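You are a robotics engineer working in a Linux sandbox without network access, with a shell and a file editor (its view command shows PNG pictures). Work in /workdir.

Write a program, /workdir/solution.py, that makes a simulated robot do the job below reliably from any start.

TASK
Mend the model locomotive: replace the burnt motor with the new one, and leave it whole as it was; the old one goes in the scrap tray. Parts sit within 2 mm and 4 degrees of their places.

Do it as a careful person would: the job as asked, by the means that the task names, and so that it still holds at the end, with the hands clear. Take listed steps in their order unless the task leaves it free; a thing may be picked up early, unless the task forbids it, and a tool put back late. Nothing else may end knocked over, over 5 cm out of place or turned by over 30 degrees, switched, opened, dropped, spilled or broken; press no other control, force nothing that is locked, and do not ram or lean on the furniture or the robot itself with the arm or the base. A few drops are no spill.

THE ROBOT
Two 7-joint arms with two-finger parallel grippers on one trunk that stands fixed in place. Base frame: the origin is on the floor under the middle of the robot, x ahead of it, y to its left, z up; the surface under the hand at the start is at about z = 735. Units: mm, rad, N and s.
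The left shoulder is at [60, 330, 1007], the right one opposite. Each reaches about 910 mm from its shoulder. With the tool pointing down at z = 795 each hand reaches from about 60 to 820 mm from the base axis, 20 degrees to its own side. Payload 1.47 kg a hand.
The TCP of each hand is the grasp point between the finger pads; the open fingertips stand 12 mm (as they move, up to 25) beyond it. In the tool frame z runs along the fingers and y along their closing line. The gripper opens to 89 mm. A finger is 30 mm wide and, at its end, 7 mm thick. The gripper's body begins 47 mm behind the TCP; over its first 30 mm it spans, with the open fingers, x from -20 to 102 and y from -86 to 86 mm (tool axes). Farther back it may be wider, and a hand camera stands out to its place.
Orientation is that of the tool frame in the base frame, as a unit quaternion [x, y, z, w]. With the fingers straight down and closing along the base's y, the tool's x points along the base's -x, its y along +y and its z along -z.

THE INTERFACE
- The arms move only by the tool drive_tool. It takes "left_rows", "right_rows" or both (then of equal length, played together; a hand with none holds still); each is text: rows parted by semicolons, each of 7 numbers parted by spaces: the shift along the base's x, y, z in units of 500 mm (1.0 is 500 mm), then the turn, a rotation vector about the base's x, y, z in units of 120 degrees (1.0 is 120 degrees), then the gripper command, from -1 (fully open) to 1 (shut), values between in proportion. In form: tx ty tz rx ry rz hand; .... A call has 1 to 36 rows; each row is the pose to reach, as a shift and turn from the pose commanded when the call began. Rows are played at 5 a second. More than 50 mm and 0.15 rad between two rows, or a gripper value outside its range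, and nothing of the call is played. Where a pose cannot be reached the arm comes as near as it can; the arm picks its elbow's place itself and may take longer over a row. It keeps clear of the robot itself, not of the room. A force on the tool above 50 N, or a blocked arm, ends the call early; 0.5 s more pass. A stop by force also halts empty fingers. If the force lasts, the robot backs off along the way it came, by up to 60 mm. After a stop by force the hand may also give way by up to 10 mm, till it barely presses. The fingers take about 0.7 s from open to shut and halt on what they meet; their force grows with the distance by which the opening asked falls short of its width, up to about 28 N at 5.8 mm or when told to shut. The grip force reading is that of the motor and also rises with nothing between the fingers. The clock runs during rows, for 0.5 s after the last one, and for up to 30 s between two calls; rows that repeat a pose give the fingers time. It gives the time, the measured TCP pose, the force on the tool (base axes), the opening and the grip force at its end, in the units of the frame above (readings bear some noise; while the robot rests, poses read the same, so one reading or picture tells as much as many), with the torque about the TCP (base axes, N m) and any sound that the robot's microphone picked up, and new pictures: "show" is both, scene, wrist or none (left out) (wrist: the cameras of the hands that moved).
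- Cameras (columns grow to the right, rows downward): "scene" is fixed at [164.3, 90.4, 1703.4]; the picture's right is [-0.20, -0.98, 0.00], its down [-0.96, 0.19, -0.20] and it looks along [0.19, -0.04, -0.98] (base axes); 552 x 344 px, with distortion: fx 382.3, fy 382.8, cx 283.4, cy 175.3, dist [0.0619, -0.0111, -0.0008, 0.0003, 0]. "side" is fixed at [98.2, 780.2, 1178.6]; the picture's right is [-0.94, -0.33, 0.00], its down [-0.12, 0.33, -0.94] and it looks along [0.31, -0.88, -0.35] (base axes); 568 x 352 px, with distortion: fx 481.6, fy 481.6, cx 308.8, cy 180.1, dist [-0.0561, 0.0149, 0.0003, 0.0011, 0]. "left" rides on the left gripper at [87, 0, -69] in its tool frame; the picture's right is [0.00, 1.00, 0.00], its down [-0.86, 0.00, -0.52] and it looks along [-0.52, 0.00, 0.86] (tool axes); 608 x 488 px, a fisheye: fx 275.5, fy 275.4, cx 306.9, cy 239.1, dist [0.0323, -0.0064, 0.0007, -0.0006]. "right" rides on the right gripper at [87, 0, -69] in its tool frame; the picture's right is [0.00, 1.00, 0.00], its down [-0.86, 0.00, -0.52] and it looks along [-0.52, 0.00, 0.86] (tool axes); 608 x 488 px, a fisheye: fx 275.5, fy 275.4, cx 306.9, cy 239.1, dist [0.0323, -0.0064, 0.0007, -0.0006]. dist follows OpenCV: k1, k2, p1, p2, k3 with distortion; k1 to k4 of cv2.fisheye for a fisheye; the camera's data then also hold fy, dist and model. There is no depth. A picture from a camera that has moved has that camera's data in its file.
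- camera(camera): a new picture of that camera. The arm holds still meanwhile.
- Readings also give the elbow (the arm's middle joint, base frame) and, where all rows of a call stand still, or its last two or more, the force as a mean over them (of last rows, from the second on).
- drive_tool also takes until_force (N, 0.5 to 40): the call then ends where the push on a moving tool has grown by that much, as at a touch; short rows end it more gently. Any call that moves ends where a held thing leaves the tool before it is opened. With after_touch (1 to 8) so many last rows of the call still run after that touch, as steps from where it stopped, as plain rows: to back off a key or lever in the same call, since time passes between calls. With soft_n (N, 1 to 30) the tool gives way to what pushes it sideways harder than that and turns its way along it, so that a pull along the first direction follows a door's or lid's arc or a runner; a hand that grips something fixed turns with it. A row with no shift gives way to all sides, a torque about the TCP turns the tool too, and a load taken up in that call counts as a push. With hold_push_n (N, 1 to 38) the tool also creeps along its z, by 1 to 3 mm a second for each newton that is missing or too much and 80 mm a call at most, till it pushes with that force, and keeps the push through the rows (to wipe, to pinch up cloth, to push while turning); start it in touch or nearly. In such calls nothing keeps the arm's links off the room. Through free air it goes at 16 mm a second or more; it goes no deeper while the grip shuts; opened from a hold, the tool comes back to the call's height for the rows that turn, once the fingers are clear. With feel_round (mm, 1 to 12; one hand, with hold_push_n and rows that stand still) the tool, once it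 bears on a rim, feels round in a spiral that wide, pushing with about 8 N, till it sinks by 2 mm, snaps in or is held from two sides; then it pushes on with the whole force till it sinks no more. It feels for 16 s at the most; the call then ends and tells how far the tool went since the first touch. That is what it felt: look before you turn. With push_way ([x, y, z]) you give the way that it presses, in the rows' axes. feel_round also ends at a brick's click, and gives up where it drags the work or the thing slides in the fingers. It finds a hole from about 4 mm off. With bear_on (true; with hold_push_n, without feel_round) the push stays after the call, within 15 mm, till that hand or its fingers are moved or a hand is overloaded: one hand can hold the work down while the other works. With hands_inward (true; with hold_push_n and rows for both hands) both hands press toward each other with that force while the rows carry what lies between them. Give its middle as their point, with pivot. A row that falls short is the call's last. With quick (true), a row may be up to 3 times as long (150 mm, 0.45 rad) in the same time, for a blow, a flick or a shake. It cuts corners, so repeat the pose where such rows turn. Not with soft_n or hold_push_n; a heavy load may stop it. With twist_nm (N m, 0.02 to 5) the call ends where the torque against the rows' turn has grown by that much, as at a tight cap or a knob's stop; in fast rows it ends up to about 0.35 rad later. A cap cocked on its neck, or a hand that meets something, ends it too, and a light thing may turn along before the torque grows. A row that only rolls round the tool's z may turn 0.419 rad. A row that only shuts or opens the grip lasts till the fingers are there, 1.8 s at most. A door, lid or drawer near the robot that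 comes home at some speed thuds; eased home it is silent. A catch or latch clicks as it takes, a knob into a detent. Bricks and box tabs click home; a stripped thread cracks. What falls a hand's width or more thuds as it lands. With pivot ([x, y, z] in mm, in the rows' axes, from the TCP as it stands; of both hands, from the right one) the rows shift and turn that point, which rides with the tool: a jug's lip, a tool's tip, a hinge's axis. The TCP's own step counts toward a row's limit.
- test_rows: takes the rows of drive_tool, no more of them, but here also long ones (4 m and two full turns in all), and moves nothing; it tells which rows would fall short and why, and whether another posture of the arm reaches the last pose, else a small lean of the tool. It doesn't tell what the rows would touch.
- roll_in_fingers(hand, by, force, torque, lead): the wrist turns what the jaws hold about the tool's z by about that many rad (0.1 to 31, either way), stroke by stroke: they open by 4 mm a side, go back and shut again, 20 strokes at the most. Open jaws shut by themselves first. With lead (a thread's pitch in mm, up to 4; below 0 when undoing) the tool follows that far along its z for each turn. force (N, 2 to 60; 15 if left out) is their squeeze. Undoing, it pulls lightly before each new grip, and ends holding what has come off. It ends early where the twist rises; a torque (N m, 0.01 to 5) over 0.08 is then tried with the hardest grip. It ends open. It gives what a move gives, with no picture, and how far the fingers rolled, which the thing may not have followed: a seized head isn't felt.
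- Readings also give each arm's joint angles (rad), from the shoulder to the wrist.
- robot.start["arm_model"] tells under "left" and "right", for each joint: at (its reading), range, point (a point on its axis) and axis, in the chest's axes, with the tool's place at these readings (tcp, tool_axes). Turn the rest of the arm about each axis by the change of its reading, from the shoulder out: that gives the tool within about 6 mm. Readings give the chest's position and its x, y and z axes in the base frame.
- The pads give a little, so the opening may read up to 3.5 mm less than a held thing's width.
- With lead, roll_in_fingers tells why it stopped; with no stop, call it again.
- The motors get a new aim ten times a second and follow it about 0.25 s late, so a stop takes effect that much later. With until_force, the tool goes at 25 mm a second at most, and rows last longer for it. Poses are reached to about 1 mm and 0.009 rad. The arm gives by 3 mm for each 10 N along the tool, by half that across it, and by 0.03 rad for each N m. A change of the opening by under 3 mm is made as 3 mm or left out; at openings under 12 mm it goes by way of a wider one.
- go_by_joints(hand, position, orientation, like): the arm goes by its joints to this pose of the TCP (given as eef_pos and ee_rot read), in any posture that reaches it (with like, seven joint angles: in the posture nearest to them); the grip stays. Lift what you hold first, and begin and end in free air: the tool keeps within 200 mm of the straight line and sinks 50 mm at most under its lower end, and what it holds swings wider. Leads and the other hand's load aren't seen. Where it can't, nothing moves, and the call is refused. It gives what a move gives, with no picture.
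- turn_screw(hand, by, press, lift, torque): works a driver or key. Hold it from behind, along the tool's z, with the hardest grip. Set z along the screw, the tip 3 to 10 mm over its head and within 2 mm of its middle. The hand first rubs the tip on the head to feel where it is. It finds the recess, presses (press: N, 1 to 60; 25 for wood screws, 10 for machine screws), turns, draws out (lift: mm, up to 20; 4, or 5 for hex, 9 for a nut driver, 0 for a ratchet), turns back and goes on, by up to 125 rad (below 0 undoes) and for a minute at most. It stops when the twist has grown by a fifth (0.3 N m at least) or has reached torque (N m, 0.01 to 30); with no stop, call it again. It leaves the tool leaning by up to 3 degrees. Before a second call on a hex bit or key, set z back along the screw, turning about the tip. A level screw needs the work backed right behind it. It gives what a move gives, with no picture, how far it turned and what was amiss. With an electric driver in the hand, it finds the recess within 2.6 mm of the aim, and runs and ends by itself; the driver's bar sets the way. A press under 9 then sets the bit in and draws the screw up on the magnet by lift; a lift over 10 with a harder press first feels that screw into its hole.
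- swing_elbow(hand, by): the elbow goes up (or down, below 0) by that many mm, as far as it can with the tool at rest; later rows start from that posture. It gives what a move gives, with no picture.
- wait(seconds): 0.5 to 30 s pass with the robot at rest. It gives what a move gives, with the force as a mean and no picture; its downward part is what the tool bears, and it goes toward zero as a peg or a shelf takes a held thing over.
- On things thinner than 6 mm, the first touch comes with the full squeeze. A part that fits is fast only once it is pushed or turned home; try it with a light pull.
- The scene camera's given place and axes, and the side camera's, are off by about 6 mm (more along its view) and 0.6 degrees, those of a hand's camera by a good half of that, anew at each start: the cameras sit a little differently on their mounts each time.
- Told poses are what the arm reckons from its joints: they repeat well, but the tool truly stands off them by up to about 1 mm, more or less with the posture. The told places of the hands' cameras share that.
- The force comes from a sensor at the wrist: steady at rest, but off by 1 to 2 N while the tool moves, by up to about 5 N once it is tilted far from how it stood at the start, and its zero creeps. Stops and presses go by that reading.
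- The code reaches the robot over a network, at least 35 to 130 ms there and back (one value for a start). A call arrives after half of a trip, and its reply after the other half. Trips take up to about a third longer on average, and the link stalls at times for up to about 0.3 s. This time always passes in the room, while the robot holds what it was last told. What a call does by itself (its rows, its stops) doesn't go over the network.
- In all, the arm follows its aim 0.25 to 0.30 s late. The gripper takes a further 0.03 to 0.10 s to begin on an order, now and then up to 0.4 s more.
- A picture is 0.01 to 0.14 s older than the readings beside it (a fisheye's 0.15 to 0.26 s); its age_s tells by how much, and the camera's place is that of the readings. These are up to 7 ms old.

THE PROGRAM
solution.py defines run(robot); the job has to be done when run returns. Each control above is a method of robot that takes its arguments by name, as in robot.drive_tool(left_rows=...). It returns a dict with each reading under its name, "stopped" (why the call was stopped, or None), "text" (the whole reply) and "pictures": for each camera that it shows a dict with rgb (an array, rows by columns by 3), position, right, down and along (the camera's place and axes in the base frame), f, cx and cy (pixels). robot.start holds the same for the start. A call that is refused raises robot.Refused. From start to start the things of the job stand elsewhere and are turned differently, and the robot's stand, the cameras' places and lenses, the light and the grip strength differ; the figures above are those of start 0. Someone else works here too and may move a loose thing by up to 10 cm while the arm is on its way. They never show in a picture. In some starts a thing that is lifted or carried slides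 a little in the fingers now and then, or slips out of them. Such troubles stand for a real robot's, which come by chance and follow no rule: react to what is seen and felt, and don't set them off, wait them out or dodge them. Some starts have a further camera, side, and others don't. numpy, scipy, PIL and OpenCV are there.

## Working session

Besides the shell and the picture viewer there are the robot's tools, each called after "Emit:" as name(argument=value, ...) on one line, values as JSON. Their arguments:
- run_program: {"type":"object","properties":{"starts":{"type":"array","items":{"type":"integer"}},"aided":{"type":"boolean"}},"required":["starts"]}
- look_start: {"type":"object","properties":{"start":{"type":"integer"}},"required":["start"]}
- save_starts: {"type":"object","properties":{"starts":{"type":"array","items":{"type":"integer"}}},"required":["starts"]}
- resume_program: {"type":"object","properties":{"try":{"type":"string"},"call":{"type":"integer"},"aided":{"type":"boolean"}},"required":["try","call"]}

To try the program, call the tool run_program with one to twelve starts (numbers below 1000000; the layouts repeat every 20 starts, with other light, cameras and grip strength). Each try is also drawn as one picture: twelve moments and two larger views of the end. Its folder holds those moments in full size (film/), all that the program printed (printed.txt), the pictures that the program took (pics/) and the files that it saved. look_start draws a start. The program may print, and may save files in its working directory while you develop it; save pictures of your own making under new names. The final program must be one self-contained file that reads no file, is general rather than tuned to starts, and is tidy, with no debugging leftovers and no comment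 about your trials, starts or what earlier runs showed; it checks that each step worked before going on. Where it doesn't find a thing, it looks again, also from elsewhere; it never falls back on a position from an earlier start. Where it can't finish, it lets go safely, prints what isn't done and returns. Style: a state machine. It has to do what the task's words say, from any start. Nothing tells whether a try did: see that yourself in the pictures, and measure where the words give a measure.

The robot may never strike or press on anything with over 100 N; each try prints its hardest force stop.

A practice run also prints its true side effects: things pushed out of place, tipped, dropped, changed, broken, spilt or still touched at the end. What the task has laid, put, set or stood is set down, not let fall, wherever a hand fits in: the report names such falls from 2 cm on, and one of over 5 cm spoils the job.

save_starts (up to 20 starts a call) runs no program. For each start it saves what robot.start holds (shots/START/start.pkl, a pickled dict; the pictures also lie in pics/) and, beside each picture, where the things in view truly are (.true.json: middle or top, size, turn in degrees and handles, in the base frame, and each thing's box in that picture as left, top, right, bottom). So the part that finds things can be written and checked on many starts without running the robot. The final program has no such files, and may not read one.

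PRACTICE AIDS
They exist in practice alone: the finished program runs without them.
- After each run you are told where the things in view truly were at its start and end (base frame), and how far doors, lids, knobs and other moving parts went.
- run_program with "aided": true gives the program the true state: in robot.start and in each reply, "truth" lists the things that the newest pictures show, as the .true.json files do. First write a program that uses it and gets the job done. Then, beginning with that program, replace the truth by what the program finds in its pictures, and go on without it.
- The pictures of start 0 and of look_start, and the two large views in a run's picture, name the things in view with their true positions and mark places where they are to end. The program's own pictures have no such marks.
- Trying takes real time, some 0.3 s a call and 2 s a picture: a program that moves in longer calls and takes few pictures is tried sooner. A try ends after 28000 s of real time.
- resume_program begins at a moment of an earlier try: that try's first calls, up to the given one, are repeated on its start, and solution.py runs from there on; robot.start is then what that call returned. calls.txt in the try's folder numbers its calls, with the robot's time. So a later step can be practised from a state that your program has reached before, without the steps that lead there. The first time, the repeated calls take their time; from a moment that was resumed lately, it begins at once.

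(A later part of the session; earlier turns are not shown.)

```bash
cd /workdir; sed -n 1,440p src/d_job.py
```

```text
# ----------------------------------------------------------------------------------------- the job

TABLE_HEIGHT = 735.0
WORKSPACE = (450.0, 0.0)

# The board and the leaflet that stands on it, in the frame of the chassis (x to the robot's left,
# y toward the robot).
BOARD_LEVEL, BOARD_THICKNESS = -25.0, 9.0
BOARD = box(-265, 265, -120, 200, BOARD_LEVEL, BOARD_LEVEL)
SEARCH = box(-310, 310, -130, 250, -37, 55)
LEAFLET_FOOT, LEAFLET_SLOPE, LEAFLET_HEIGHT, LEAFLET_HALF_WIDTH = -118.0, 1.4, 280.0, 215.0
TRAY_FLOOR = 4.0

# The left hand holds the chassis down between the bogies, so that all wheels stay on the rails.
BRACE_LEAN, BRACE_SPARE, BRACE_FORCES = 62.0, 13.0, (10.0, 36.0)

# A part that has fallen over is handed to the left hand, which takes it by its end and rolls it upright.
HANDOVER = (20.0, 50.0, 95.0)

TRIES, GRIPS = 8, 24

HOME, LAID, LOOSE, HELD, SCRAPPED = 'home', 'laid in', 'loose', 'held', 'scrapped'


@dataclasses.dataclass(eq=False)
class Thing:
    name: str
    shape: Shape
    frame: np.ndarray = None
    place: str = LOOSE
    askew: bool = False     # whether it may lie anywhere and any way up, as after a fall
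    seat: float = 0.0       # height over the deck at which it is home
    entry: float = 0.0      # how far above that it meets the rim of its socket
    catch: float = 0.0      # how far above that it rests till it is pressed; 0 if it is not pressed
    top: float = 0.0        # height of the face that it is pressed on
    width: float = 0.0      # between the fingers
    grip: float = 0.0       # height of the TCP over its foot
    two_way: bool = False   # whether it may go in either way round
    brace: tuple = (48, 26)  # where along the deck, and how far apart, the left fingers bear while it is pulled


@dataclasses.dataclass
class Grip:
    frame: np.ndarray       # of the hand
    width: float            # of what is between the fingers
    opening: float
    overlap: float = 0.0    # how far the open hand reaches into other things; below 0, its room to spare


def between_fingers(points, tips):
    """From where to where along the closing line points, given in the hand's frame, lie between the fingers."""
    inside = points[(abs(points[:, 0]) < 16) & (points[:, 2] > tips), 1]
    return (inside.min(), inside.max()) if len(inside) > 10 else (-OPEN, OPEN)


def grip_across(tips, part, spare):
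    """The grip that has its fingertips at this frame, moved along the closing line to the part's middle."""
    first, last = between_fingers(carried(inv(tips) @ part.frame, part.shape.skin), 0)
    width = last - first
    return Grip(tips @ pose(0, (first + last) / 2, finger_reach(width)), width, min(width + spare, OPEN))


def squared(in_hand, shape, width):
    """A part's frame in the hand, once the closing fingers have squared and centred it."""
    axis = abs(in_hand[1, :3]).argmax()
    swing = pose(*carried(in_hand, shape.middle))
    swing[:3, :3] = Rotation.align_vectors([Y], [in_hand[:3, axis] * np.sign(in_hand[1, axis])])[0].as_matrix()
    in_hand = swing @ pose(*-swing[:3, 3]) @ in_hand
    return pose(y=-np.mean(between_fingers(carried(in_hand, shape.skin), -finger_reach(width)))) @ in_hand


class Job:
    """A state machine: each state is a method that returns the next state."""

    def __init__(self, robot):
        self.robot, self.readings = robot, dict(robot.start)
        self.left, self.right = Hand(robot, 'left', self.readings), Hand(robot, 'right', self.readings)
        self.bracket = inv(self.right.frame) @ camera_frame(robot.start['pictures']['right'])
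        self.mount = np.zeros(6)
        self.chassis = Thing('chassis', chassis_shape())
        self.tray = Thing('scrap tray', tray_shape())
        self.shell = Thing('shell', shell_shape(), place=HOME, seat=0, entry=9, catch=1, top=42.8, width=36.6, grip=39,
                           brace=(43, 31.5))
        self.decoder = Thing('decoder', decoder_shape(), place=HOME, seat=14, entry=5.1, catch=1, top=18, width=19.6,
                             grip=36.5)
        self.weight = Thing('weight', weight_shape(), place=HOME, seat=0, entry=4.8, top=23, width=20.8, grip=34)
        motor = dict(seat=-4, entry=5.8, catch=2, top=20, width=16, grip=32, two_way=True)
        self.burnt = Thing('burnt motor', motor_shape('brown', 'brown'), place=HOME, **motor)
        self.new = Thing('new motor', motor_shape('grey', 'gold'), **motor)
        self.parts = [self.burnt, self.new, self.weight, self.decoder, self.shell]
        self.part = self.goal = self.target = self.in_hand = self.idle = self.left_idle = self.trouble = None
        self.setbacks, self.grips = collections.Counter(), collections.Counter()

    def run(self):
        state = self.find_locomotive
        while state:
            try:
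                state = state()
            except (Trouble, self.robot.Refused) as trouble:
                print('%s: %s' % (state.__name__, trouble))
                state, self.trouble = self.recover, trouble

    # ------------------------------------------------------------------------------------- states

    def find_locomotive(self):
        """Find the locomotive roughly, and make the left hand ready beside it."""
        deck = TABLE_HEIGHT + BOARD_THICKNESS - BOARD_LEVEL
        around = pose(*WORKSPACE, deck, 90)
        self.left.swing_to(around @ pose(420, 30, 230))
        self.right.swing_to(around @ pose(-100, 20, 230))
        for view in self.overviews(around):
            frame, score = spot(view, self.shell.shape, WORKSPACE, 320, deck)
            if score > 0.45:
                self.place_chassis(facing(frame, around))
                self.park_left()
                return self.measure_locomotive
        raise Trouble('the locomotive is not in sight')

    def measure_locomotive(self):
        """Look at it from all sides and touch its roof: that gives its frame and the camera's mount."""
        whole = Shape(self.shell.shape.solids, [*self.shell.shape.edges, *rectangle(-98.6, 98.6, 18.5, 0)])
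        fits = []
        for yaw, ahead, height in ((-90, 25, 125), (-90, 40, 80), (180, 10, 85), (90, 55, 90), (0, 20, 125), (0, 10, 78)):
            guess = self.chassis.frame
            view = self.look(guess @ pose(yaw=yaw) @ pose(ahead, 0, height), OPEN)
            fit = Fit([view], whole, guess, (9, 9, 5, 3, 1.5, 1) if len(fits) < 4 else (4, 4, 3, 1, 1, 1))
            for level in guess[2, 3] + np.array([0, -6, 6, -12, 12, -18, 18]):
                if fit.support < 0.7:
                    spotted = facing(spot(view, self.shell.shape, guess[:2, 3], 38, level)[0], guess)
                    fit = max(fit, Fit([view], whole, spotted, (9, 9, 4, 3, 1.5, 1)), key=lambda fit: fit.support)
            if fit.support > 0.5:
                fits.append(fit)
                self.mount, frame = calibrate(fits, guess)
                self.place_chassis(frame)
        if len(fits) < 5:
            raise Trouble('the locomotive could not be measured')
        gap = self.feel_top(self.shell, 12)
        self.right.move(raised(self.right.frame, 20))
        self.mount, frame = calibrate(fits, raised(self.chassis.frame, gap))
        self.place_chassis(frame)
        return self.survey

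    def survey(self):
        """See where the tray and the loose parts lie, so that they are known to be in the way."""
        missing = [self.tray] + [part for part in self.parts if part.place == LOOSE and not part.askew]
        for view in self.overviews(self.chassis.frame):
            for thing in list(missing):
                frame = self.spot_on_board(view, thing)
                if frame is not None:
                    missing.remove(thing)
                    if thing.frame is None or norm((frame - thing.frame)[:2, 3]) > 12:
                        thing.frame = frame
            if not missing:
                break
        for thing in missing:
            if thing.frame is None:
                raise Trouble('the %s is not in sight' % thing.name)
        return self.choose

    def choose(self):
        """Decide which part is moved next, and where to."""
        if self.part and self.part.place == HELD:
            return self.carry
        if self.setbacks[self.part] > TRIES or self.grips[self.part] > GRIPS:
            return self.withdraw
        if self.right.wound_up:
            self.unwind()
        for self.part in self.parts:
            if self.part.askew:
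                return self.search
            if self.part.place == LAID:
                self.goal = LOOSE
                return self.locate
        if self.burnt.place == HOME:
            self.part = [part for part in self.parts if part.place == HOME][-1]
            self.goal = SCRAPPED if self.part is self.burnt else LOOSE
        elif self.burnt.place != SCRAPPED:
            self.part, self.goal = self.burnt, SCRAPPED
        else:
            waiting = [part for part in self.parts[1:] if part.place != HOME]
            if not waiting:
                return self.inspect
            self.part, self.goal = waiting[0], HOME
        return self.locate

    def locate(self):
        """Measure the part from close by, right before it is gripped."""
        part = self.part
        if part.place in (HOME, LAID):
            if not self.check_seat(part):
                raise Trouble('the %s is not in its seat' % part.name)
            return self.grip
        self.find(part)
        part.askew = part.place == LOOSE and self.usual_grip(part).overlap > 0
        return self.choose if part.askew or part.place == SCRAPPED else self.grip

    def search(self):
        """See how a part lies that has fallen or is hemmed in, and decide how it is put right."""
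        part = self.part
        self.goal = SCRAPPED if part is self.burnt else LOOSE
        if part is not self.burnt and norm((part.frame - self.chassis.frame)[:2, 3]) < 15 and self.check_seat(part):
            part.place, part.askew = LAID, False
            return self.choose
        self.find_askew(part)
        middle, (yaw, pitch, roll) = carried(part.frame, part.shape.middle), numbers(part.frame)[3:]
        floor = self.floor_under(part, middle)
        lying = part.shape.lying(pose(*middle[:2], floor, yaw), 0, roll)
        if abs(pitch) < 450 / part.shape.length and middle[2] < carried(lying, part.shape.middle)[2] + 4:
            part.frame = lying
            if part is self.burnt and floor > self.board_height:
                part.place, part.askew = SCRAPPED, False
            elif part is not self.burnt and abs(roll) < 12:
                part.askew = self.usual_grip(part).overlap > -1
        if not part.askew:
            return self.choose
        return self.grip if self.in_socket(part) or self.any_grip(part).overlap < 0 else self.drag

    def drag(self):
        """Bear on a hemmed-in part with the shut fingertips, and draw it into the open."""
        part, hand = self.part, self.right
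        self.grips[part] += 1
        skin, middle = carried(part.frame, part.shape.skin), carried(part.frame, part.shape.middle)
        top = skin[norm((skin - middle)[:, :2], axis=1) < 14, 2].max()
        tips = facing(pose(*middle[:2], top, numbers(part.frame)[3]), pose(yaw=135))
        self.travel(tips @ pose(z=finger_reach(0) + 8), 0)
        above = hand.frame[2, 3]
        if not hand.touch(above - finger_reach(0) - skin[:, 2].min() + 3):
            raise Trouble('the top of the %s is not felt' % part.name)
        shift = self.way_out(part)
        hand.play(hand.way(pose(*shift) @ hand.frame, 2.5), hold_push_n=4)
        part.frame = pose(*shift) @ part.frame
        hand.move(raised(hand.frame, above + 15 - hand.frame[2, 3]), step=12)
        return self.choose

    def grip(self):
        """Lower the open fingers around the part, and close them."""
        part, hand = self.part, self.right
        self.grips[part] += 1
        if part.place != LOOSE:
            grip = Grip(part.frame @ pose(z=part.grip), part.width, part.width + 12)
        else:
            grip = self.any_grip(part) if part.askew else self.usual_grip(part)
        tips = carried(grip.frame, hand_skin(grip.opening))[:, 2].min()
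        self.travel(raised(grip.frame, carried(part.frame, part.shape.skin)[:, 2].max() + 5 - tips), grip.opening)
        hand.move(raised(grip.frame, hand.frame[2, 3] - grip.frame[2, 3]), rest=1)
        if hand.move(grip.frame, step=4, rest=1, until_force=5):
            raise Trouble('the fingers met something beside the %s' % part.name)
        self.idle = hand.force
        hand.set_fingers(0)
        if hand.width < 3 or abs(hand.width - grip.width + 1) > (8 if part.askew else 2.6):
            raise Trouble('the fingers did not close on the %s' % part.name)
        self.in_hand = squared(inv(hand.frame) @ part.frame, part.shape, grip.width)
        if part.two_way and not part.askew:
            self.in_hand = facing(self.in_hand, pose())
        if (part.catch and self.in_socket(part)) or (part.askew and self.sticks(self.idle, 2.2)):
            return self.pull_off
        part.place = HELD
        return self.carry

    def pull_off(self):
        """Pull the part out of its catch while the left hand holds the chassis down."""
        part, hand = self.part, self.right
        start, idle, pull = hand.frame[2, 3], self.idle, 0.0
        self.brace()
        for _ in range(30):
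            needed = np.clip(1.8 * pull + 5, *BRACE_FORCES)
            if self.left.force[2] - self.left_idle[2] < needed - 3 and not self.left.bear(self.left_idle, needed):
                break
            hand.shift(z=1.0)
            pull, rise = idle[2] - hand.force[2], hand.frame[2, 3] - start
            if hand.heard('pop') or (rise > part.catch + 2 and pull < max(2, rise / 2)):
                part.place = HELD
                break
            if pull > 38 or rise > 12:
                break
        if part.place != HELD:
            hand.bear(idle, 0)
        self.park_left()
        if part.place != HELD:
            raise Trouble('the %s did not come off' % part.name)
        return self.carry

    def carry(self):
        """Take the part to just above where it is to go."""
        part = self.part
        if self.goal == HOME:
            self.travel(self.seat_of(part) @ inv(self.in_hand))
            return self.lay_in
        if self.goal == SCRAPPED:
            self.find(self.tray)
            self.target = self.place_in_tray()
        elif self.can_be_turned(part):
            return self.turn_over
        else:
            self.target = self.free_place(part)
        self.travel(raised(self.target @ inv(self.in_hand), 20 if part.askew else 0))
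        return self.set_down

    def turn_over(self):
        """Hand the part to the left hand by its end, let that roll it upright, and take it back."""
        part, right, left = self.part, self.right, self.left
        shape, held = part.shape, facing(self.in_hand, pose())
        depth = min(20, shape.length / 2 - 17.5)
        end = pose(*carried(held, shape.middle + (shape.length / 2 - depth, 0, 0)), pitch=90)
        self.travel(self.chassis.frame @ pose(*HANDOVER, 0, BRACE_LEAN) @ inv(end))
        taking, width = right.frame @ end @ pose(z=finger_reach(20)), np.ptp(shape.hull[1])
        first, turn = {1: (90, -90), -1: (90, 90)}.get(round(numbers(held)[5] / 90), (180, -180))
        left.move(taking @ pose(z=60), width + 14)
        left.roll(first)
        if left.move(taking @ pose(yaw=first), step=5, rest=1, until_force=3):
            raise Trouble('the left hand met the %s' % part.name)
        left.set_fingers(0)
        if left.width < 8:
            raise Trouble('the left hand did not get the %s' % part.name)
        in_left, part.place = inv(left.frame) @ right.frame @ self.in_hand, LOOSE
        part.frame = raised(self.chassis.frame @ pose(*HANDOVER[:2]), BOARD_LEVEL)
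        right.set_fingers(right.width + 14)
        right.move(right.frame @ pose(z=50), part.width + 18, step=12)
        left.roll(turn)
        fit = Fit([self.look()], shape, left.frame @ in_left, (4, 3, 6, 3, 10, 5), [(left.frame, hand_boxes(width))])
        part.frame = fit.frame if fit.support > 0.5 else fit.guess
        if right.move(facing(part.frame, right.frame) @ pose(-4, 0, part.grip - 3), step=4, rest=1, until_force=3):
            raise Trouble('the right hand met the %s' % part.name)
        right.set_fingers(0)
        if abs(right.width - part.width + 1) > 3:
            raise Trouble('the right hand did not get the %s back' % part.name)
        self.in_hand, part.place = squared(inv(right.frame) @ part.frame, shape, part.width), HELD
        self.park_left()
        return self.carry

    def set_down(self):
        """Lower the part till it stands on the board or in the tray, and let it go."""
        part, hand = self.part, self.right
        self.check_hold()
        goal, doubt = self.target @ inv(self.in_hand), 20 if part.askew else 4
        hand.move(raised(goal, hand.frame[2, 3] - goal[2, 3]))
        if hand.move(raised(goal, doubt), step=5, until_force=4):
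            hand.move(raised(hand.frame, 15))
            raise Trouble('something lies where the %s is to go' % part.name)
        if not hand.touch(doubt + 14, 2.5, 1):
            raise Trouble('nothing is under the %s' % part.name)
        self.let_go()
        if not part.askew:
            self.find(part)
        return self.choose

    def lay_in(self):
        """Lower the part into its socket with little force, giving way to the socket's bevels."""
        part, hand = self.part, self.right
        self.check_hold()
        home = self.seat_of(part) @ inv(self.in_hand)
        hand.move(raised(home, hand.frame[2, 3] - home[2, 3]), rest=1)
        hand.move(raised(home, part.entry + 2.5), step=5, rest=2, until_force=4)
        for x, y in ((0, 0), (1.2, 0), (-1.2, 0), (0, 1.2), (0, -1.2), (2.4, 0), (-2.4, 0)):
            aim = self.seat_of(part) @ pose(x, y) @ inv(self.in_hand)
            hand.move(raised(aim, part.entry + 2), rest=2)
            idle = hand.force
            if self.sink(aim, (part.entry + part.catch) / 2 + 0.3) or self.sticks(idle, 1.5):
                self.let_go()
                part.place = LAID
                return self.press
            self.check_hold()
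        raise Trouble('the %s does not go into its socket' % part.name)

    def press(self):
        """Press the part home with the shut fingertips, and feel that it has gone down."""
        part, hand = self.part, self.right
        if not self.check_seat(part):
            raise Trouble('the %s is not in its socket' % part.name)
        gap = self.feel_top(part, 6)
        for least in (14, 40):
            if part.catch and gap < part.catch + 2.2 and (least < 40 or gap > 0.5):
                self.push_home(part, least)
                gap = self.feel_top(part, 5)
        hand.move(raised(hand.frame, 10))
        if gap > 0.6:
            raise Trouble('the %s stands %.1f mm too high' % (part.name, gap))
        part.place = HOME
        return self.choose

    def inspect(self):
        """See that the locomotive is whole and the burnt motor is in the tray."""
        self.part = self.shell
        if not self.check_seat(self.shell):
            self.shell.place = LAID
            raise Trouble('the shell is not in its seat')
        self.part = self.burnt
        self.find(self.tray)
        self.find(self.burnt)
        return self.withdraw if self.burnt.place == SCRAPPED else self.choose

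    def withdraw(self):
        """Lift the hands clear, and say how the job stands."""
        try:
            self.free_hands()
            self.right.move(raised(self.right.frame, 80))
        except (Trouble, self.robot.Refused) as trouble:
            print('The hands may not be clear: %s' % trouble)
        undone = ['the %s is not in place' % part.name for part in self.parts[1:] if part.place != HOME]
        if self.burnt.place != SCRAPPED:
            undone.append('the burnt motor is not in the scrap tray')
        print('Not done: ' + '; '.join(undone) if undone else 'The locomotive is mended.')

    def recover(self):
        """After a step that failed: get to a safe state and look around, or give up with empty hands."""
        part, hand = self.part, self.right
        self.setbacks[part] += 1
        if self.setbacks[part] > TRIES + (2 if part else 0):
            return self.withdraw
        if part and part.place == HELD and hand.holds:
            self.park_left()
            if self.setbacks[part] > TRIES:
                self.goal = LOOSE
        else:
            if part and part.place == HELD:
                part.frame = levelled(hand.frame @ self.in_hand)
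                part.frame[2, 3] = self.board_height
            if part and part.place not in (HOME, LAID):
                part.place, part.askew = LOOSE, True
            self.free_hands()
        if part is None:
            return self.find_locomotive
        if hand.wound_up or isinstance(self.trouble, OutOfReach):
            self.unwind()
        return self.survey

    # ------------------------------------------------------------------------------------ knowing

    @property
    def board_height(self):
        return self.chassis.frame[2, 3] + BOARD_LEVEL

    def place_chassis(self, frame):
        self.chassis.frame = frame
        for part in self.parts:
            if part.place == HOME:
                part.frame = self.seat_of(part)
```

```bash
cd /workdir; sed -n 441,880p src/d_job.py
```

```text
    def seat_of(self, part):
        return raised(self.chassis.frame, part.seat)

    def in_socket(self, part):
        """Whether the part lies so near its seat that the socket may hold it."""
        off = carried(inv(self.seat_of(part)) @ part.frame, part.shape.middle) - part.shape.middle
        return (abs(off) < (14, 8, part.entry + 7)).all()

    def others(self, *but):
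        things = [self.chassis, self.tray, *self.parts]
        return [thing for thing in things if thing not in but and thing.frame is not None and thing.place != HELD]

    def bodies(self, *but):
        bodies = [(thing.frame, thing.shape.boxes) for thing in self.others(*but)]
        if self.part and self.part.place == HELD and self.part not in but:
            bodies.append((self.right.frame @ self.in_hand, self.part.shape.boxes))
        return bodies

    def terrain(self, margin, *but):
        return Terrain(self.chassis.frame, [carried(t.frame, t.shape.skin) for t in self.others(*but)], margin)

    # ------------------------------------------------------------------------------------ looking

    def board_points(self):
        around = pose(*WORKSPACE, TABLE_HEIGHT - BOARD_LEVEL, 90) if self.chassis.frame is None else self.chassis.frame
        return carried(around, box_skin(BOARD, 12))

    def look(self, goal=None, opening=None):
        """The right hand's view once it has come to rest, where it stands or as near goal as is safe."""
        hand = self.right
        if goal is not None:
            self.travel(goal, opening)
        hand.play([hand.frame] * 4, show='wrist')
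        fingers = hand_boxes(hand.width)[3:] + [[-3, 3], [-1.5, 1.5], [-3, 0]]
        return View(self.readings['pictures']['right'], hand.frame @ self.bracket, self.mount,
                    [(hand.frame, fingers)], self.board_points())

    def overviews(self, around):
        """Views of the whole board, one after the other."""
        for x, y in ((-50, 20), (70, 70), (-150, 90)):
            goal = around @ pose(x, y, 230)
            if self.chassis.frame is None:
                self.right.move(goal)
            yield self.look(None if self.chassis.frame is None else goal)
        picture = self.robot.camera(camera='scene')['pictures']['scene']
        yield View(picture, camera_frame(picture), np.zeros(6), [], self.board_points())

    def check_seat(self, part):
        """Measure the chassis and the part on it; tells whether the part sits in its socket."""
        for ahead, height in ((12, 0), (35, 25)):
            above = self.chassis.frame @ pose(ahead, 0, max(part.seat + part.shape.height, 25) + 33 + height)
            view = self.look(above, OPEN)
            fit = Fit([view], part.shape, self.seat_of(part), (5, 3, 1.5, 2, 1, 1), self.bodies(part))
            if part is not self.shell:
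                self.measure_chassis(view)
            elif part.place == HOME and fit.support > 0.45:
                self.place_chassis(level_like(fit.frame, self.chassis.frame))
            off = numbers(inv(self.seat_of(part)) @ fit.frame)
            if part is self.burnt or (fit.support > 0.35 and (abs(off[:3]) < (3, 2, 3.5)).all()):
                part.frame = self.seat_of(part) @ pose(z=0 if part.place == HOME else off[2])
                return True
        return False

    def measure_chassis(self, view):
        fit = Fit([view], self.chassis.shape, self.chassis.frame, (5, 3, 0.4, 1.5, 0.3, 0.3), self.bodies(self.chassis))
        if fit.support > 0.5:
            self.place_chassis(level_like(fit.frame, self.chassis.frame))

    def check_hold(self):
        """Take note of how far the part has slid in the fingers."""
        if not self.part.askew:
            fit = Fit([self.look()], self.part.shape, self.right.frame @ self.in_hand, (8, 1, 8, 0.7, 10, 0.7))
            x, _, z, _, pitch, _ = fit.change
            if fit.support > 0.5:
                self.in_hand = self.in_hand @ pose(x * (abs(x) > 2.5), 0, (z - 0.5) * (abs(z - 0.5) > 1),
                                                   pitch=pitch * (abs(pitch) > 2))

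    def floor_under(self, thing, position):
        if thing is not self.tray and self.tray.frame is not None:
            if within(self.tray.shape.hull, carried(inv(self.tray.frame), position)):
                return self.board_height + TRAY_FLOOR
        return self.board_height

    def spot_on_board(self, view, thing):
        """The rough frame of an upright thing in an overview, or None."""
        frame, score = spot(view, thing.shape, self.chassis.frame[:2, 3], 340, self.board_height, self.before_leaflet)
        if score > 0.3:
            return frame if thing.frame is None else facing(frame, thing.frame)

    def before_leaflet(self, points):
        return carried(inv(self.chassis.frame), points)[..., 1] > LEAFLET_FOOT

    def find(self, thing):
        """Measure a loose thing from close by. If it is not where it was, search the board for it."""
        def places():
            yield thing.frame
            for view in self.overviews(self.chassis.frame):
                frame = self.spot_on_board(view, thing)
                if frame is not None:
                    yield frame

        for thing.frame in places():
            for _ in range(3):
                guess = thing.frame
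                view = self.look(*self.viewpoint(thing))
                frame, score = spot(view, thing.shape, guess[:2, 3], 38, self.floor_under(thing, guess[:3, 3]))
                fit = Fit([view], thing.shape, facing(frame, guess), (7, 7, 0.7, 8, 0.7, 0.7), self.bodies(thing))
                if score < 0.2 or fit.support < (0.2 if thing is self.burnt else 0.4):
                    break
                thing.frame = level_like(fit.frame, frame)
                moved = numbers(inv(guess) @ thing.frame)
                if norm(moved[:2]) < 15 and abs(moved[3]) < 15:
                    if thing is self.burnt:
                        thing.place = SCRAPPED if frame[2, 3] > self.board_height + 1 else LOOSE
                    return
        raise Trouble('the %s is not to be found' % thing.name)

    def viewpoint(self, thing):
        holding = self.part.place == HELD
        if thing is self.tray:
            above = pose(*thing.frame[:3, 3], numbers(self.chassis.frame)[3]) @ pose(45, 0, 75)
        else:
            above = pose(*thing.frame[:3, 3], numbers(self.usual_grip(thing).frame)[3])
            above = above @ pose(10, 0, max(thing.shape.height + 33, 60))
        return above, None if holding else OPEN

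    def glances(self, part):
        """Close views of a part from along its length and from its sides, as far as there is room."""
        hand, terrain, views = self.right, self.terrain(5), []
        yaw = min(numbers(part.frame)[3] + np.array([0, 180]), key=lambda yaw: abs(hand.unwound(pose(yaw=yaw))[3] + 200))
        over = pose(*carried(part.frame, part.shape.middle), yaw)
        for x, y in ((65, 90), (-25, 0), (65, -90), (105, 0), (15, -60), (15, 60)):
            goal = over @ pose(x, y, 45 + 0.35 * part.shape.length)
            if len(views) < 4 and hand.reaches(goal) and terrain.overlap(carried(goal, hand_skin(OPEN))) < 40:
                views.append(self.look(goal, OPEN))
        return views

    def seek(self, views, part, centre, reach, cell, tried=()):
        """Where in the free room around centre, away from the places tried, the part's colours are; and the score."""
        inside = [thing for thing in self.parts if part is self.shell and thing.place == HOME]
        terrain, to_chassis = self.terrain(2, part, *inside), inv(self.chassis.frame)

        def free(points):
            cells, levels = terrain.cells(points)
            clear = (levels > terrain.heights[cells] - 4) & self.before_leaflet(points)
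            clear &= (levels > BOARD_LEVEL) | ~within(BOARD, carried(to_chassis, points))
            for place in tried:
                clear &= norm(points - place, axis=1) > 30
            return clear

        x, y, _ = carried(to_chassis, centre)
        bounds = box(x - reach, x + reach, y - reach, y + reach, -37, 55).clip(SEARCH[:, :1], SEARCH[:, 1:])
        return Cloud(views, part.shape, self.chassis.frame, bounds, cell, free, self.bodies(part)).best()

    def measure_askew(self, part):
        """The frame of a part that is known roughly and may lie any way up, and how sure it is."""
        shape, bodies, views = part.shape, self.bodies(part), self.glances(part)
        if len(views) < 2:
            return part.frame, 0
        for thing in self.others(part, self.chassis):
            if thing.place == LOOSE and not thing.askew and norm((thing.frame - part.frame)[:2, 3]) < 130:
                fit = Fit(views, thing.shape, thing.frame, (7, 7, 0.7, 6, 0.7, 0.7), self.bodies(thing))
                if fit.support > 0.45:
                    thing.frame = level_like(fit.frame, thing.frame)
        rough, score = self.seek(views, part, carried(part.frame, shape.middle), shape.length / 2 + 35, 1.5)
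        middle, fits = carried(rough, shape.middle), []

        def fitted(guesses):
            fits.extend(Fit(views, shape, guess, (4, 4, 4, 7, 7, 8), bodies) for guess in guesses)
            return max(fits, key=lambda fit: fit.support + (part is self.new) * terminals(views, fit.frame, bodies))

        floor = pose(*middle[:2], self.floor_under(part, middle), numbers(rough)[3])
        best = fitted([shape.lying(floor, 0, roll) for roll in range(0, 360, 90)]
                      + [self.seat_of(part) @ pose(z=2)] * bool(norm((floor - self.chassis.frame)[:2, 3]) < 12))
        if best.support < 0.7:
            best = fitted(shape.rolled(raised(rough, -3), range(0, 360, 45)))
        if 0.3 < best.support < 0.7:
            best = fitted(shape.rolled(best.frame, range(22, 360, 45)))
        return best.frame, score + best.support

    def find_askew(self, part):
        """Search for a part that may lie any way up: first near where it was, then all over the board."""
        views = list(itertools.islice(self.overviews(self.chassis.frame), 3))
        last, tried, best = part.frame, [], (part.frame, 0)
        for reach in (60 + part.shape.length / 2, 600, 600, 600):
            part.frame, score = self.seek(views, part, last[:3, 3], reach, 3.5, tried)
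            if score > 0.2:
                tried.append(carried(part.frame, part.shape.middle))
                best = max(best, self.measure_askew(part), key=lambda found: found[1])
            if best[1] > 1:
                break
        part.frame = facing(best[0], last) if best[1] > 0.9 else last
        if best[1] <= 0.9:
            raise Trouble('the %s is not to be found' % part.name)

    # ----------------------------------------------------------------------------------- planning

    def usual_grip(self, part):
        """The grip of an upright loose part with which it can be laid in."""
        return self.roomiest(part, [
            (Grip(part.frame @ pose(0, 0, part.grip + higher, turn), part.width, part.width + spare), higher - spare)
            for turn, (spare, higher) in itertools.product((0, 180), ((14, 0), (8, 0), (8, 3)))])

    def any_grip(self, part):
        """A grip from above for a part that lies anyhow: across it or by its ends."""
        middle = carried(part.frame, part.shape.middle)
        skin = carried(part.frame, part.shape.skin)
        levels = skin[norm((skin - middle)[:, :2], axis=1) < 20, 2]
        under = pose(*middle[:2], levels.min(), numbers(part.frame)[3])
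        heights = [height for height in (3, 7, 11, 19, 27) if height < max(np.ptp(levels) - 8, 4)]
        return self.roomiest(part, [
            (grip_across(under @ pose(yaw=turn) @ pose(along, 0, height), part, spare),
             height / 2 + abs(along + 4) / 4 + (8 if turn % 180 else 0) - spare / 2)
            for turn, along, height, spare
            in itertools.product((0, 90, 180, 270), (-4, 4, -12, 12), heights, (20, 14, 8))])

    def roomiest(self, part, choices):
        """Of grips with their costs, the cheapest that is in reach and leaves room for the fingers."""
        terrain, hand, rated = self.terrain(2, part), self.right, []
        for grip, cost in choices:
            if grip.width < OPEN - 5:
                grip.overlap = max(terrain.overlap(carried(grip.frame, hand_skin(width)))
                                   for width in (grip.opening, grip.width))
                cost += 10 * max(grip.overlap + 1, 0) + abs(hand.unwound(grip.frame)[3] + 270) / 100
                rated.append((cost + (0 if hand.reaches(grip.frame) else 500), grip))
        return min(rated, key=lambda choice: choice[0])[1]

    def can_be_turned(self, part):
        """Whether the held part has fallen over, and is held level, with its end free for the left hand."""
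        lengthwise = abs(self.in_hand[0, 0]) > 0.99 and carried(self.in_hand, part.shape.middle)[0] > 2
        return lengthwise and tilt(self.in_hand) > 45 and self.setbacks[part] <= TRIES

    def way_out(self, part):
        """The shift along the board that takes a part farthest from other things without running into them."""
        skin = carried(part.frame, part.shape.skin[::3])
        low = skin * (1, 1, 0) + (0, 0, self.board_height)
        close, wide = self.terrain(0, part), self.terrain(16, part)

        def cost(shift):
            blocked = max(close.share_in(skin + share * shift + 2 * Z) for share in (0.25, 0.5, 0.75, 1))
            off_board = np.mean(~within(BOARD, carried(inv(self.chassis.frame), skin + shift)))
            return 10 * blocked + wide.share_in(low + shift) + off_board + norm(shift) / 300

        angles = np.radians(np.arange(0, 360, 15))
        return min((length * np.array([np.cos(angle), np.sin(angle), 0]) for angle in angles for length in (25, 40, 60)),
                   key=cost)

    def free_place(self, part):
        """A frame on the bare board that leaves room for the fingers around everything.

        It is near the chassis and within easy reach, but off the ways that the motors go.
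        """
        shape, floor = part.shape, raised(self.chassis.frame, BOARD_LEVEL)
        lying = self.handiest([shape.lying(floor @ pose(yaw=yaw), *self.attitude())
                               for yaw in ((0, 180) if part.two_way else (0,))])
        cover = np.vstack([carried(lying, box_skin(shape.hull, 8)),
                           carried(lying @ inv(self.in_hand), hand_skin(self.right.width + 14)[::3]),
                           carried(floor @ pose(z=part.grip), hand_skin(part.width + 14)[::3])])
        bodies = [carried(thing.frame, thing.shape.skin) for thing in self.others()]
        bodies.append(carried(self.chassis.frame, box_skin(box(90, 265, -30, 30, BOARD_LEVEL, 0), 3)))
        if self.new.place == LOOSE and part is not self.new:
            bodies.append(carried(self.new.frame, box_skin(box(-20, 20, -28, 28, 0, 20), 3)))
        half = shape.hull[:2, 1]
        places = np.array(list(itertools.product(*[np.arange(low + edge, high - edge, 6)
                                                   for (low, high), edge in zip(BOARD, half + 25)])))
        ways = np.vstack([np.linspace(0, carried(inv(floor), thing.frame[:3, 3])[:2], 20)
                          for thing in (self.tray, self.new) if thing is not part])
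        aside = norm((abs(places[:, None] - ways) - half).clip(min=0), axis=2).min(1)
        shifts = places @ floor[:3, :2].T
        costs = (norm(places, axis=1) - 3 * aside.clip(max=100) + 60 * (places[:, 1] > 0)
                 + 5 * (self.right.stretch(floor[:3, 3] + shifts) + 100).clip(min=0))
        terrains = [Terrain(self.chassis.frame, bodies, margin) for margin in (26, 14, 8)]
        for place, terrain in zip(*np.divmod(np.argsort(costs[:, None] + (0, 50, 200), axis=None), 3)):
            if terrains[terrain].overlap(cover + shifts[place]) < -1:
                return pose(*shifts[place]) @ lying
        raise Trouble('there is no room for the %s' % part.name)

    def place_in_tray(self):
        floors = [self.tray.frame @ pose(0, 0, TRAY_FLOOR, yaw) for yaw in (0, 180)]
        return self.handiest([self.part.shape.lying(floor, *self.attitude()) for floor in floors])

    def attitude(self):
        """The held part's pitch and roll for setting down: level, or as it hangs if it lay askew."""
        return numbers(self.in_hand)[4:] if self.part.askew else (0, 0)

    def handiest(self, frames):
        """Of these frames for the held part, the one that suits the wrist best."""
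        return min(frames, key=lambda frame: abs(self.right.unwound(frame @ inv(self.in_hand))[3] + 220))

    # ------------------------------------------------------------------------------------- moving

    def travel(self, goal, opening=None):
        """Go up, across and down to goal, or to above it, as low as hand and load keep clear of all."""
        hand, terrain = self.right, self.terrain(5)
        widths = {round(hand.width), round(hand.width if opening is None else opening)}
        body = np.vstack([hand_skin(width) for width in widths])
        loaded = self.part and self.part.place == HELD
        if loaded:
            body = np.vstack([body, carried(self.in_hand, self.part.shape.skin)])

        def lowest(frame, over_board):
            points = carried(frame, body)
            return frame[2, 3] + max(terrain.overlap(points) + 6, self.board_height + over_board - points[:, 2].min())

        # A loose thing may have been moved, so a longer way passes over the tallest of them everywhere.
        tips = (0, 0, -finger_reach(0))
        headroom = self.shell.shape.height + 5 if norm((carried(goal, tips) - carried(hand.frame, tips))[:2]) > 25 else 10
        end = max(goal[2, 3], lowest(goal, 10))
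        cruise = max(end, *[lowest(frame, headroom) for frame in [hand.frame, *hand.way(goal, 6)]])
        if hand.frame[2, 3] < cruise - 2:
            hand.move(raised(hand.frame, cruise - hand.frame[2, 3]), step=15)
        hand.move(raised(goal, cruise - goal[2, 3]), opening, step=15 if loaded else 30)
        if cruise > end + 2:
            hand.move(raised(goal, max(end, min(cruise, lowest(goal, 60))) - goal[2, 3]), step=20)
            if hand.move(raised(goal, end - goal[2, 3]), step=5, until_force=4):
                raise Trouble('something is in the way')

    def sink(self, aim, depth):
        """Lower the held part toward aim; tells whether it came to rest less than depth above it."""
        hand, idle, stalls = self.right, self.right.force, 0
        for _ in range(30):
            push, miss = hand.force - idle, (aim - hand.frame)[:3, 3]
            if push[2] > 1.5 and -miss[2] < depth:
                hand.shift(z=0.25 * push[2])
                return True
            stalls += push[2] > 5
            if stalls > 3:
                break
            sideways = 0.25 * push[:2] if norm(push) > 1 else 0.5 * miss[:2]
            hand.shift(*sideways.clip(-0.8, 0.8), -0.8 if push[2] <= 5 else 0)
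        return False

    def sticks(self, idle, load):
        """Lift the gripped part a little; if that takes more than load, the chassis hangs on it: lower it again."""
        hand = self.right
        for _ in range(3):
            hand.shift(z=1.7)
            if idle[2] - hand.force[2] > load:
                return hand.bear(idle, 3)
        return False

    def let_go(self):
        part, hand = self.part, self.right
        part.frame, part.place = hand.frame @ self.in_hand, LOOSE
        if not part.askew:
            part.frame = levelled(part.frame)
        hand.set_fingers(hand.width + 11)
        hand.move(raised(hand.frame, part.shape.height + 8), step=12)

    def unwind(self):
        """Bring the right arm back to its usual posture, high over the board."""
        hand, high = self.right, self.chassis.frame @ pose(-80, 70, 230)
        with contextlib.suppress(OutOfReach):
            hand.move(raised(hand.frame, high[2, 3] - 50 - hand.frame[2, 3]))
            hand.move(pose(*high[:3, 3], *numbers(hand.frame)[3:]))
        hand.swing_to(high)

    def gap_over(self, part):
        """How far the shut fingertips stand above the part's top as it is when home."""
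        return self.right.frame[2, 3] - finger_reach(0) - self.seat_of(part)[2, 3] - part.top

    def feel_top(self, part, margin):
        """Touch the part's top with the shut fingertips; tells how far it stands above home."""
        hand, above = self.right, self.seat_of(part) @ pose(z=part.top + finger_reach(0) + margin)
        if hand.opening:
            hand.move(raised(above, 8), 0, step=12, rest=4)
        hand.move(above, rest=2)
        idle = hand.force[2]
        if not hand.touch(2 * margin + 3, 2.5, 1):
            raise Trouble('the top of the %s is not felt' % part.name)
        for _ in range(4):
            if hand.force[2] - idle < 2:
                hand.shift(z=-0.6)
        return self.gap_over(part)

    def push_home(self, part, least):
        """Push on until the part snaps in or, if it is of the silent kind, bears that force at home."""
        hand = self.right
        idle = hand.force - (0, 0, 2.5)
        for _ in range(40):
            hand.step_straight(idle, -1.0)
            push = hand.force[2] - idle[2]
            if hand.heard('snap', 'click') or push > 41 or (part.two_way and push > least and self.gap_over(part) < 0.4):
                break
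        hand.step_straight(idle, -0.7)
        hand.bear(idle, 1)

    def brace_frame(self, x, z):
        """The left hand's frame, leaning along the chassis, with its fingers' lowest corners at x, z."""
        return self.chassis.frame @ pose(x, 0, z, 0, BRACE_LEAN) @ pose(-15, 0, finger_reach(30))

    def brace(self):
        """Set the left fingers on the deck, one on either side of what stands on it."""
        hand, (x, opening) = self.left, self.part.brace
        hand.move(self.brace_frame(130, 25), opening + BRACE_SPARE, rest=1)
        self.left_idle = hand.force
        if hand.move(self.brace_frame(x, 5), step=10, rest=1, until_force=5):
            raise Trouble('the left hand met something on the chassis')
        hand.set_fingers(opening)
        for _ in range(2):
            hand.step_straight(self.left_idle, 0)
        if not hand.touch(10):
            raise Trouble('the left hand does not feel the deck')

    def park_left(self):
        """Take the left hand off the chassis or the part, to where the right one has room everywhere."""
        hand, parked = self.left, self.brace_frame(320, 150)
        if self.left_idle is not None:
            hand.bear(self.left_idle, 0)
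            hand.move(raised(hand.frame, 6), self.part.brace[1] + BRACE_SPARE, step=3)
            hand.move(self.brace_frame(130, 30), step=20)
            self.left_idle = None
        rolled = (numbers(inv(parked) @ hand.frame)[3] + 90) % 360 - 90
        if hand.holds and self.part.place != HELD:
            hand.roll(-rolled)
            hand.touch(140)
            rolled = 0
        if hand.holds or rolled > 10:
            hand.set_fingers(hand.width + 14)
            hand.move(hand.frame @ pose(z=60), step=15)
            hand.roll(-rolled)
        hand.move(parked, 45)

    def free_hands(self):
        """Let go of whatever the hands grip, and take them off the work."""
        hand = self.right
        if hand.holds:
            hand.set_fingers(hand.width + 11)
        if self.chassis.frame is not None:
            self.park_left()
        if hand.frame[2, 3] < TABLE_HEIGHT + 160:
            hand.move(raised(hand.frame, 35), step=12)



def run(robot):
    Job(robot).run()
```

```bash
cd /workdir; cat lv.sh; cat src/dbg.py; grep -n "stopped" runs/039_start109/log.txt | head; awk 'length>120 {print FILENAME": "FNR": "length}' src/[a-d]*.py
```

```text
#!/bin/sh
# lv.sh run from-pattern [nth] [lines] [drop-regex]: compact log view
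L=/workdir/runs/$1/log.txt; n=$(grep -n -E "$2" $L | sed -n "${3:-1}p" | cut -d: -f1)
sed -n "$n,\$p" $L | grep -vE "${5:-FIT|SPOT}|SAMPLE|show$|TRUTH" | sed -E 's/ e \[[^]]*\]//; s/ T \[[^]]*\]//; s/ J .*//; s/ +/ /g; s/stopped in row/S/; s/the force on the tool changed.*/touch/' | cut -c1-150 | head -${4:-40}


# ======== development hooks ========
import pickle as _pk, time as _tm
np.set_printoptions(precision=1, suppress=True, linewidth=250)
_log = open('log.txt', 'w'); _J = {}
def _p(*a): print(*a, file=_log, flush=True)
_play = Hand.play
def _dplay(self, frames, opening=None, **o):
    try: return _play(self, frames, opening, **o)
    finally:
        r = self.readings; _J['n'] = _J.get('n', 0) + 1
        _p('    %d %s n%d' % (_J['n'], self.side[0], len(frames)), self.unwound(self.frame), 'e', numbers(inv(frames[-1]) @ self.frame), 'F', self.force, 'T', r[self.side + '_ft_torque'], 'w', self.width,
           'L%.1f' % r['left_wrist_force'][2], r['stopped'] or '', *[l for l in r['text'].splitlines() if l.startswith('heard')], *o)
Hand.play = _dplay
_fit = Fit.__init__
def _dfit(self, view, shape, guess, slack, bodies=()):
    _fit(self, view, shape, guess, slack, bodies)
    _p('  FIT v%s h%.0f' % (getattr(view[0], 'id', '?'), shape.height), numbers(self.frame), 'chg', self.change, 'sup %.2f' % self.support, 'slack', slack[0], slack[2])
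Fit.__init__ = _dfit
_spot = spot
def spot(view, shape, centre, radius, floor, allowed=None):
    f, s = _spot(view, shape, centre, radius, floor, allowed); _p('  SPOT v%s h%.0f r%d' % (getattr(view, 'id', '?'), shape.height, radius), numbers(f)[:4], '%.2f' % s); return f, s
_look = Job.look
def _dlook(self, *a):
    v = _look(self, *a); v.id = _J['v'] = _J.get('v', 0) + 1
    T = self.readings.get('truth')
    _pk.dump(dict(pic={k: x for k, x in v.lens.items() if k != 'rgb'}, png=cv2.imencode('.png', v.lens['rgb'])[1], hand=self.right.frame, told=v.told, mount=self.mount, w=self.right.width, truth=T, in_hand=self.in_hand, part=self.part and self.part.name,
                  things={t.name: (t.frame, t.place) for t in [self.chassis, self.tray, *self.parts]}), open('v%03d.pkl' % v.id, 'wb'))
    for t in T or []:
        for nm in ('bridge', 'new', 'burnt', 'shell', 'decoder'):
            if nm in t['name'] and 'centre' in t: _J.setdefault('T', {})[nm] = t
    if T: _p('  TRUTH', *['%s%s y%s t%s' % (t['name'].split()[-1 if 'loco' in t['name'] or 'scrap' in t['name'] else 0], [int(c) for c in t['centre']], t.get('yaw'), t.get('tilt')) for t in T if 'centre' in t and 'size' in t and any(k in t['name'] for k in ('motor', 'shell', 'chassis', 'decoder', 'weight', 'tray'))])
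    return v
Job.look = _dlook
_fa = Job.find_askew
def _dfa(self, part):
    first, guess = _J.get('v', 0) + 1, part.frame
    try: _fa(self, part)
    finally:
        nm = {'weight': 'bridge'}.get(part.name, part.name.split()[0]); t = _J.get('T', {}).get(nm)
        if t:
            _p('SAMPLE', part.name, first, _J['v'], t, 'call', _J['n'], 'guess', numbers(guess).round(1).tolist())
            n = numbers(part.frame); _p('FOUND', part.name, 'at', carried(inv(self.chassis.frame), t['centre']).round(), 'err', (carried(part.frame, part.shape.middle) - t['centre']).round(), 'yaw%+.0f pitch%+.0f roll%+.0f tilt %.0f/%d' % ((n[3] - t['yaw'] + 90) % 180 - 90, n[4], n[5], tilt(part.frame), t['tilt']), 'scores', *_J.pop('S', []), 'v', first, 'call', _J['n'])
Job.find_askew = _dfa
_ma = Job.measure_askew
def _dma(self, part):
    f, s = _ma(self, part); _J.setdefault('S', []).append('%.2f' % s); return f, s
Job.measure_askew = _dma
def _wrap(name):
    f = getattr(Job, name)
    def g(self):
        _J['job'] = self; _p('STATE', name, self.part and self.part.name, 't=%s' % self.readings['clock'], 'J', *['%.1f' % j for j in self.readings['right_joint angles']], '|', *['%.1f' % j for j in self.readings['left_joint angles']], 'mount', self.mount if name == 'survey' else '')
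        try: return f(self)
        except Exception as e: _p('TROUBLE', name, e); raise
    g.__name__ = name; setattr(Job, name, g)
for _n in 'find_locomotive measure_locomotive survey choose locate search drag grip pull_off carry turn_over set_down lay_in press inspect withdraw recover'.split(): _wrap(_n)
_swing = Hand.swing_to
def _dswing(self, goal):
    _swing(self, goal); _J['n'] = _J.get('n', 0) + 1
    _p('    %d %s swing' % (_J['n'], self.side[0]), self.unwound(self.frame), self.readings[self.side + '_joint angles'], self.readings['stopped'] or '')
Hand.swing_to = _dswing
47:    24 r n27 [ 500.7  -34.3  836.1 -270.     0.1   -0.1] e [ 0.1 -0.4 14.3 -0.   0.   0. ] F [ 0.1 -0.2  1. ] T [0.03, 0.02, 0.0] w 0.0 L-0.6 stopped in row 15 (right hand): the force on the tool changed by as much as was asked; the commanded pose now lies on the row's line, as far along as the tool got until_force
72:    41 l n7 [500.2  23.9 793.4  89.7  61.9  -0.6] e [-4.1 -0.5  1.5  0.   0.  -0. ] F [ 0.2  1.  -0.2] T [-0.16, 0.04, -0.12] w 31.5 L-0.2 stopped in row 7 (left hand): the force on the tool changed by as much as was asked; the commanded pose now lies on the row's line, as far along as the tool got until_force
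90:    59 l n3 [500.2  24.6 792.3  89.2  63.8  -1.2] e [ 3.1 -0.6 -0.1  0.5 -0.  -0.3] F [1.7 3.1 2.7] T [-0.32, -0.02, -0.25] w 31.5 L2.7 stopped in row 3 (left hand): the held thing left the tool; the commanded pose is now the measured one heard: pop
91:    60 l n3 [499.1  24.4 792.4  89.2  63.6  -1. ] e [ 0.7  1.6 -1.3  0.  -0.2  0.2] F [ 0.6  0.9 -0.6] T [-0.17, 0.03, -0.16] w 36.3 L-0.6 stopped in row 3 (left hand): the held thing left the tool; the commanded pose is now the measured one
105:    71 r n18 [ 571.  -192.4  782.5 -269.6    0.1    0.1] e [ 0.3 -0.2 14.3  0.6 -0.2 -0. ] F [ 0.2 -0.1  0.3] T [0.03, 0.03, 0.0] w 35.9 L-0.8 stopped in row 7 (right hand): the force on the tool changed by as much as was asked; the commanded pose now lies on the row's line, as far along as the tool got until_force
130:    88 l n7 [499.3  28.7 793.6  90.4  61.8  -0.4] e [-4.   0.1  2.1 -0.1 -0.   0. ] F [ 0.6  1.7 -0.8] T [-0.27, 0.03, -0.1] w 26.0 L-0.8 stopped in row 6 (left hand): the force on the tool changed by as much as was asked; the commanded pose now lies on the row's line, as far along as the tool got until_force
150:    105 r n18 [ 578.7  -28.8  779.5 -269.6    0.     0. ] e [ 0.3 -0.6 13.4  0.   0.2  0. ] F [0.1 0.1 0.1] T [-0.06, 0.01, 0.01] w 18.9 L-0.9 stopped in row 8 (right hand): the force on the tool changed by as much as was asked; the commanded pose now lies on the row's line, as far along as the tool got until_force
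179:    124 r n18 [ 424.3 -162.6  777.8 -269.4    0.2    0.1] e [ 0.1 -0.1 13.9 -0.   0.   0. ] F [ 0.4 -0.1  0.2] T [0.04, 0.04, 0.0] w 20.8 L-1.0 stopped in row 7 (right hand): the force on the tool changed by as much as was asked; the commanded pose now lies on the row's line, as far along as the tool got until_force
204:    141 l n7 [499.3  29.4 793.5  90.7  62.    0.2] e [-3.3 -0.7  2.   0.   0.  -0. ] F [ 0.7  1.7 -0.2] T [-0.23, 0.04, -0.12] w 25.6 L-0.2 stopped in row 7 (left hand): the force on the tool changed by as much as was asked; the commanded pose now lies on the row's line, as far along as the tool got until_force
220:    157 l n3 [498.8  29.6 793.1  89.5  63.6  -1. ] e [-0.7 -0.6 -0.3  0.1  0.5 -0. ] F [0.7 2.2 0.8] T [-0.21, 0.1, -0.17] w 25.6 L0.8 stopped in row 3 (left hand): the force on the tool passed its limit at 50 N (the readings are from after the stop); the commanded pose is now the measured one
src/d_job.py: 125: 122
src/d_job.py: 570: 121
src/d_job.py: 685: 121
src/d_job.py: 747: 122
src/d_job.py: 823: 121
src/dbg.py: 13: 204
src/dbg.py: 14: 133
src/dbg.py: 19: 168
src/dbg.py: 23: 181
src/dbg.py: 28: 254
src/dbg.py: 29: 135
src/dbg.py: 33: 318
src/dbg.py: 44: 373
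src/dbg.py: 53: 284
src/dbg.py: 57: 175
src/dbg.py: 61: 153
src/drop.py: 12: 127
src/drop.py: 14: 130
src/drop.py: 28: 140
src/drop.py: 34: 166
```

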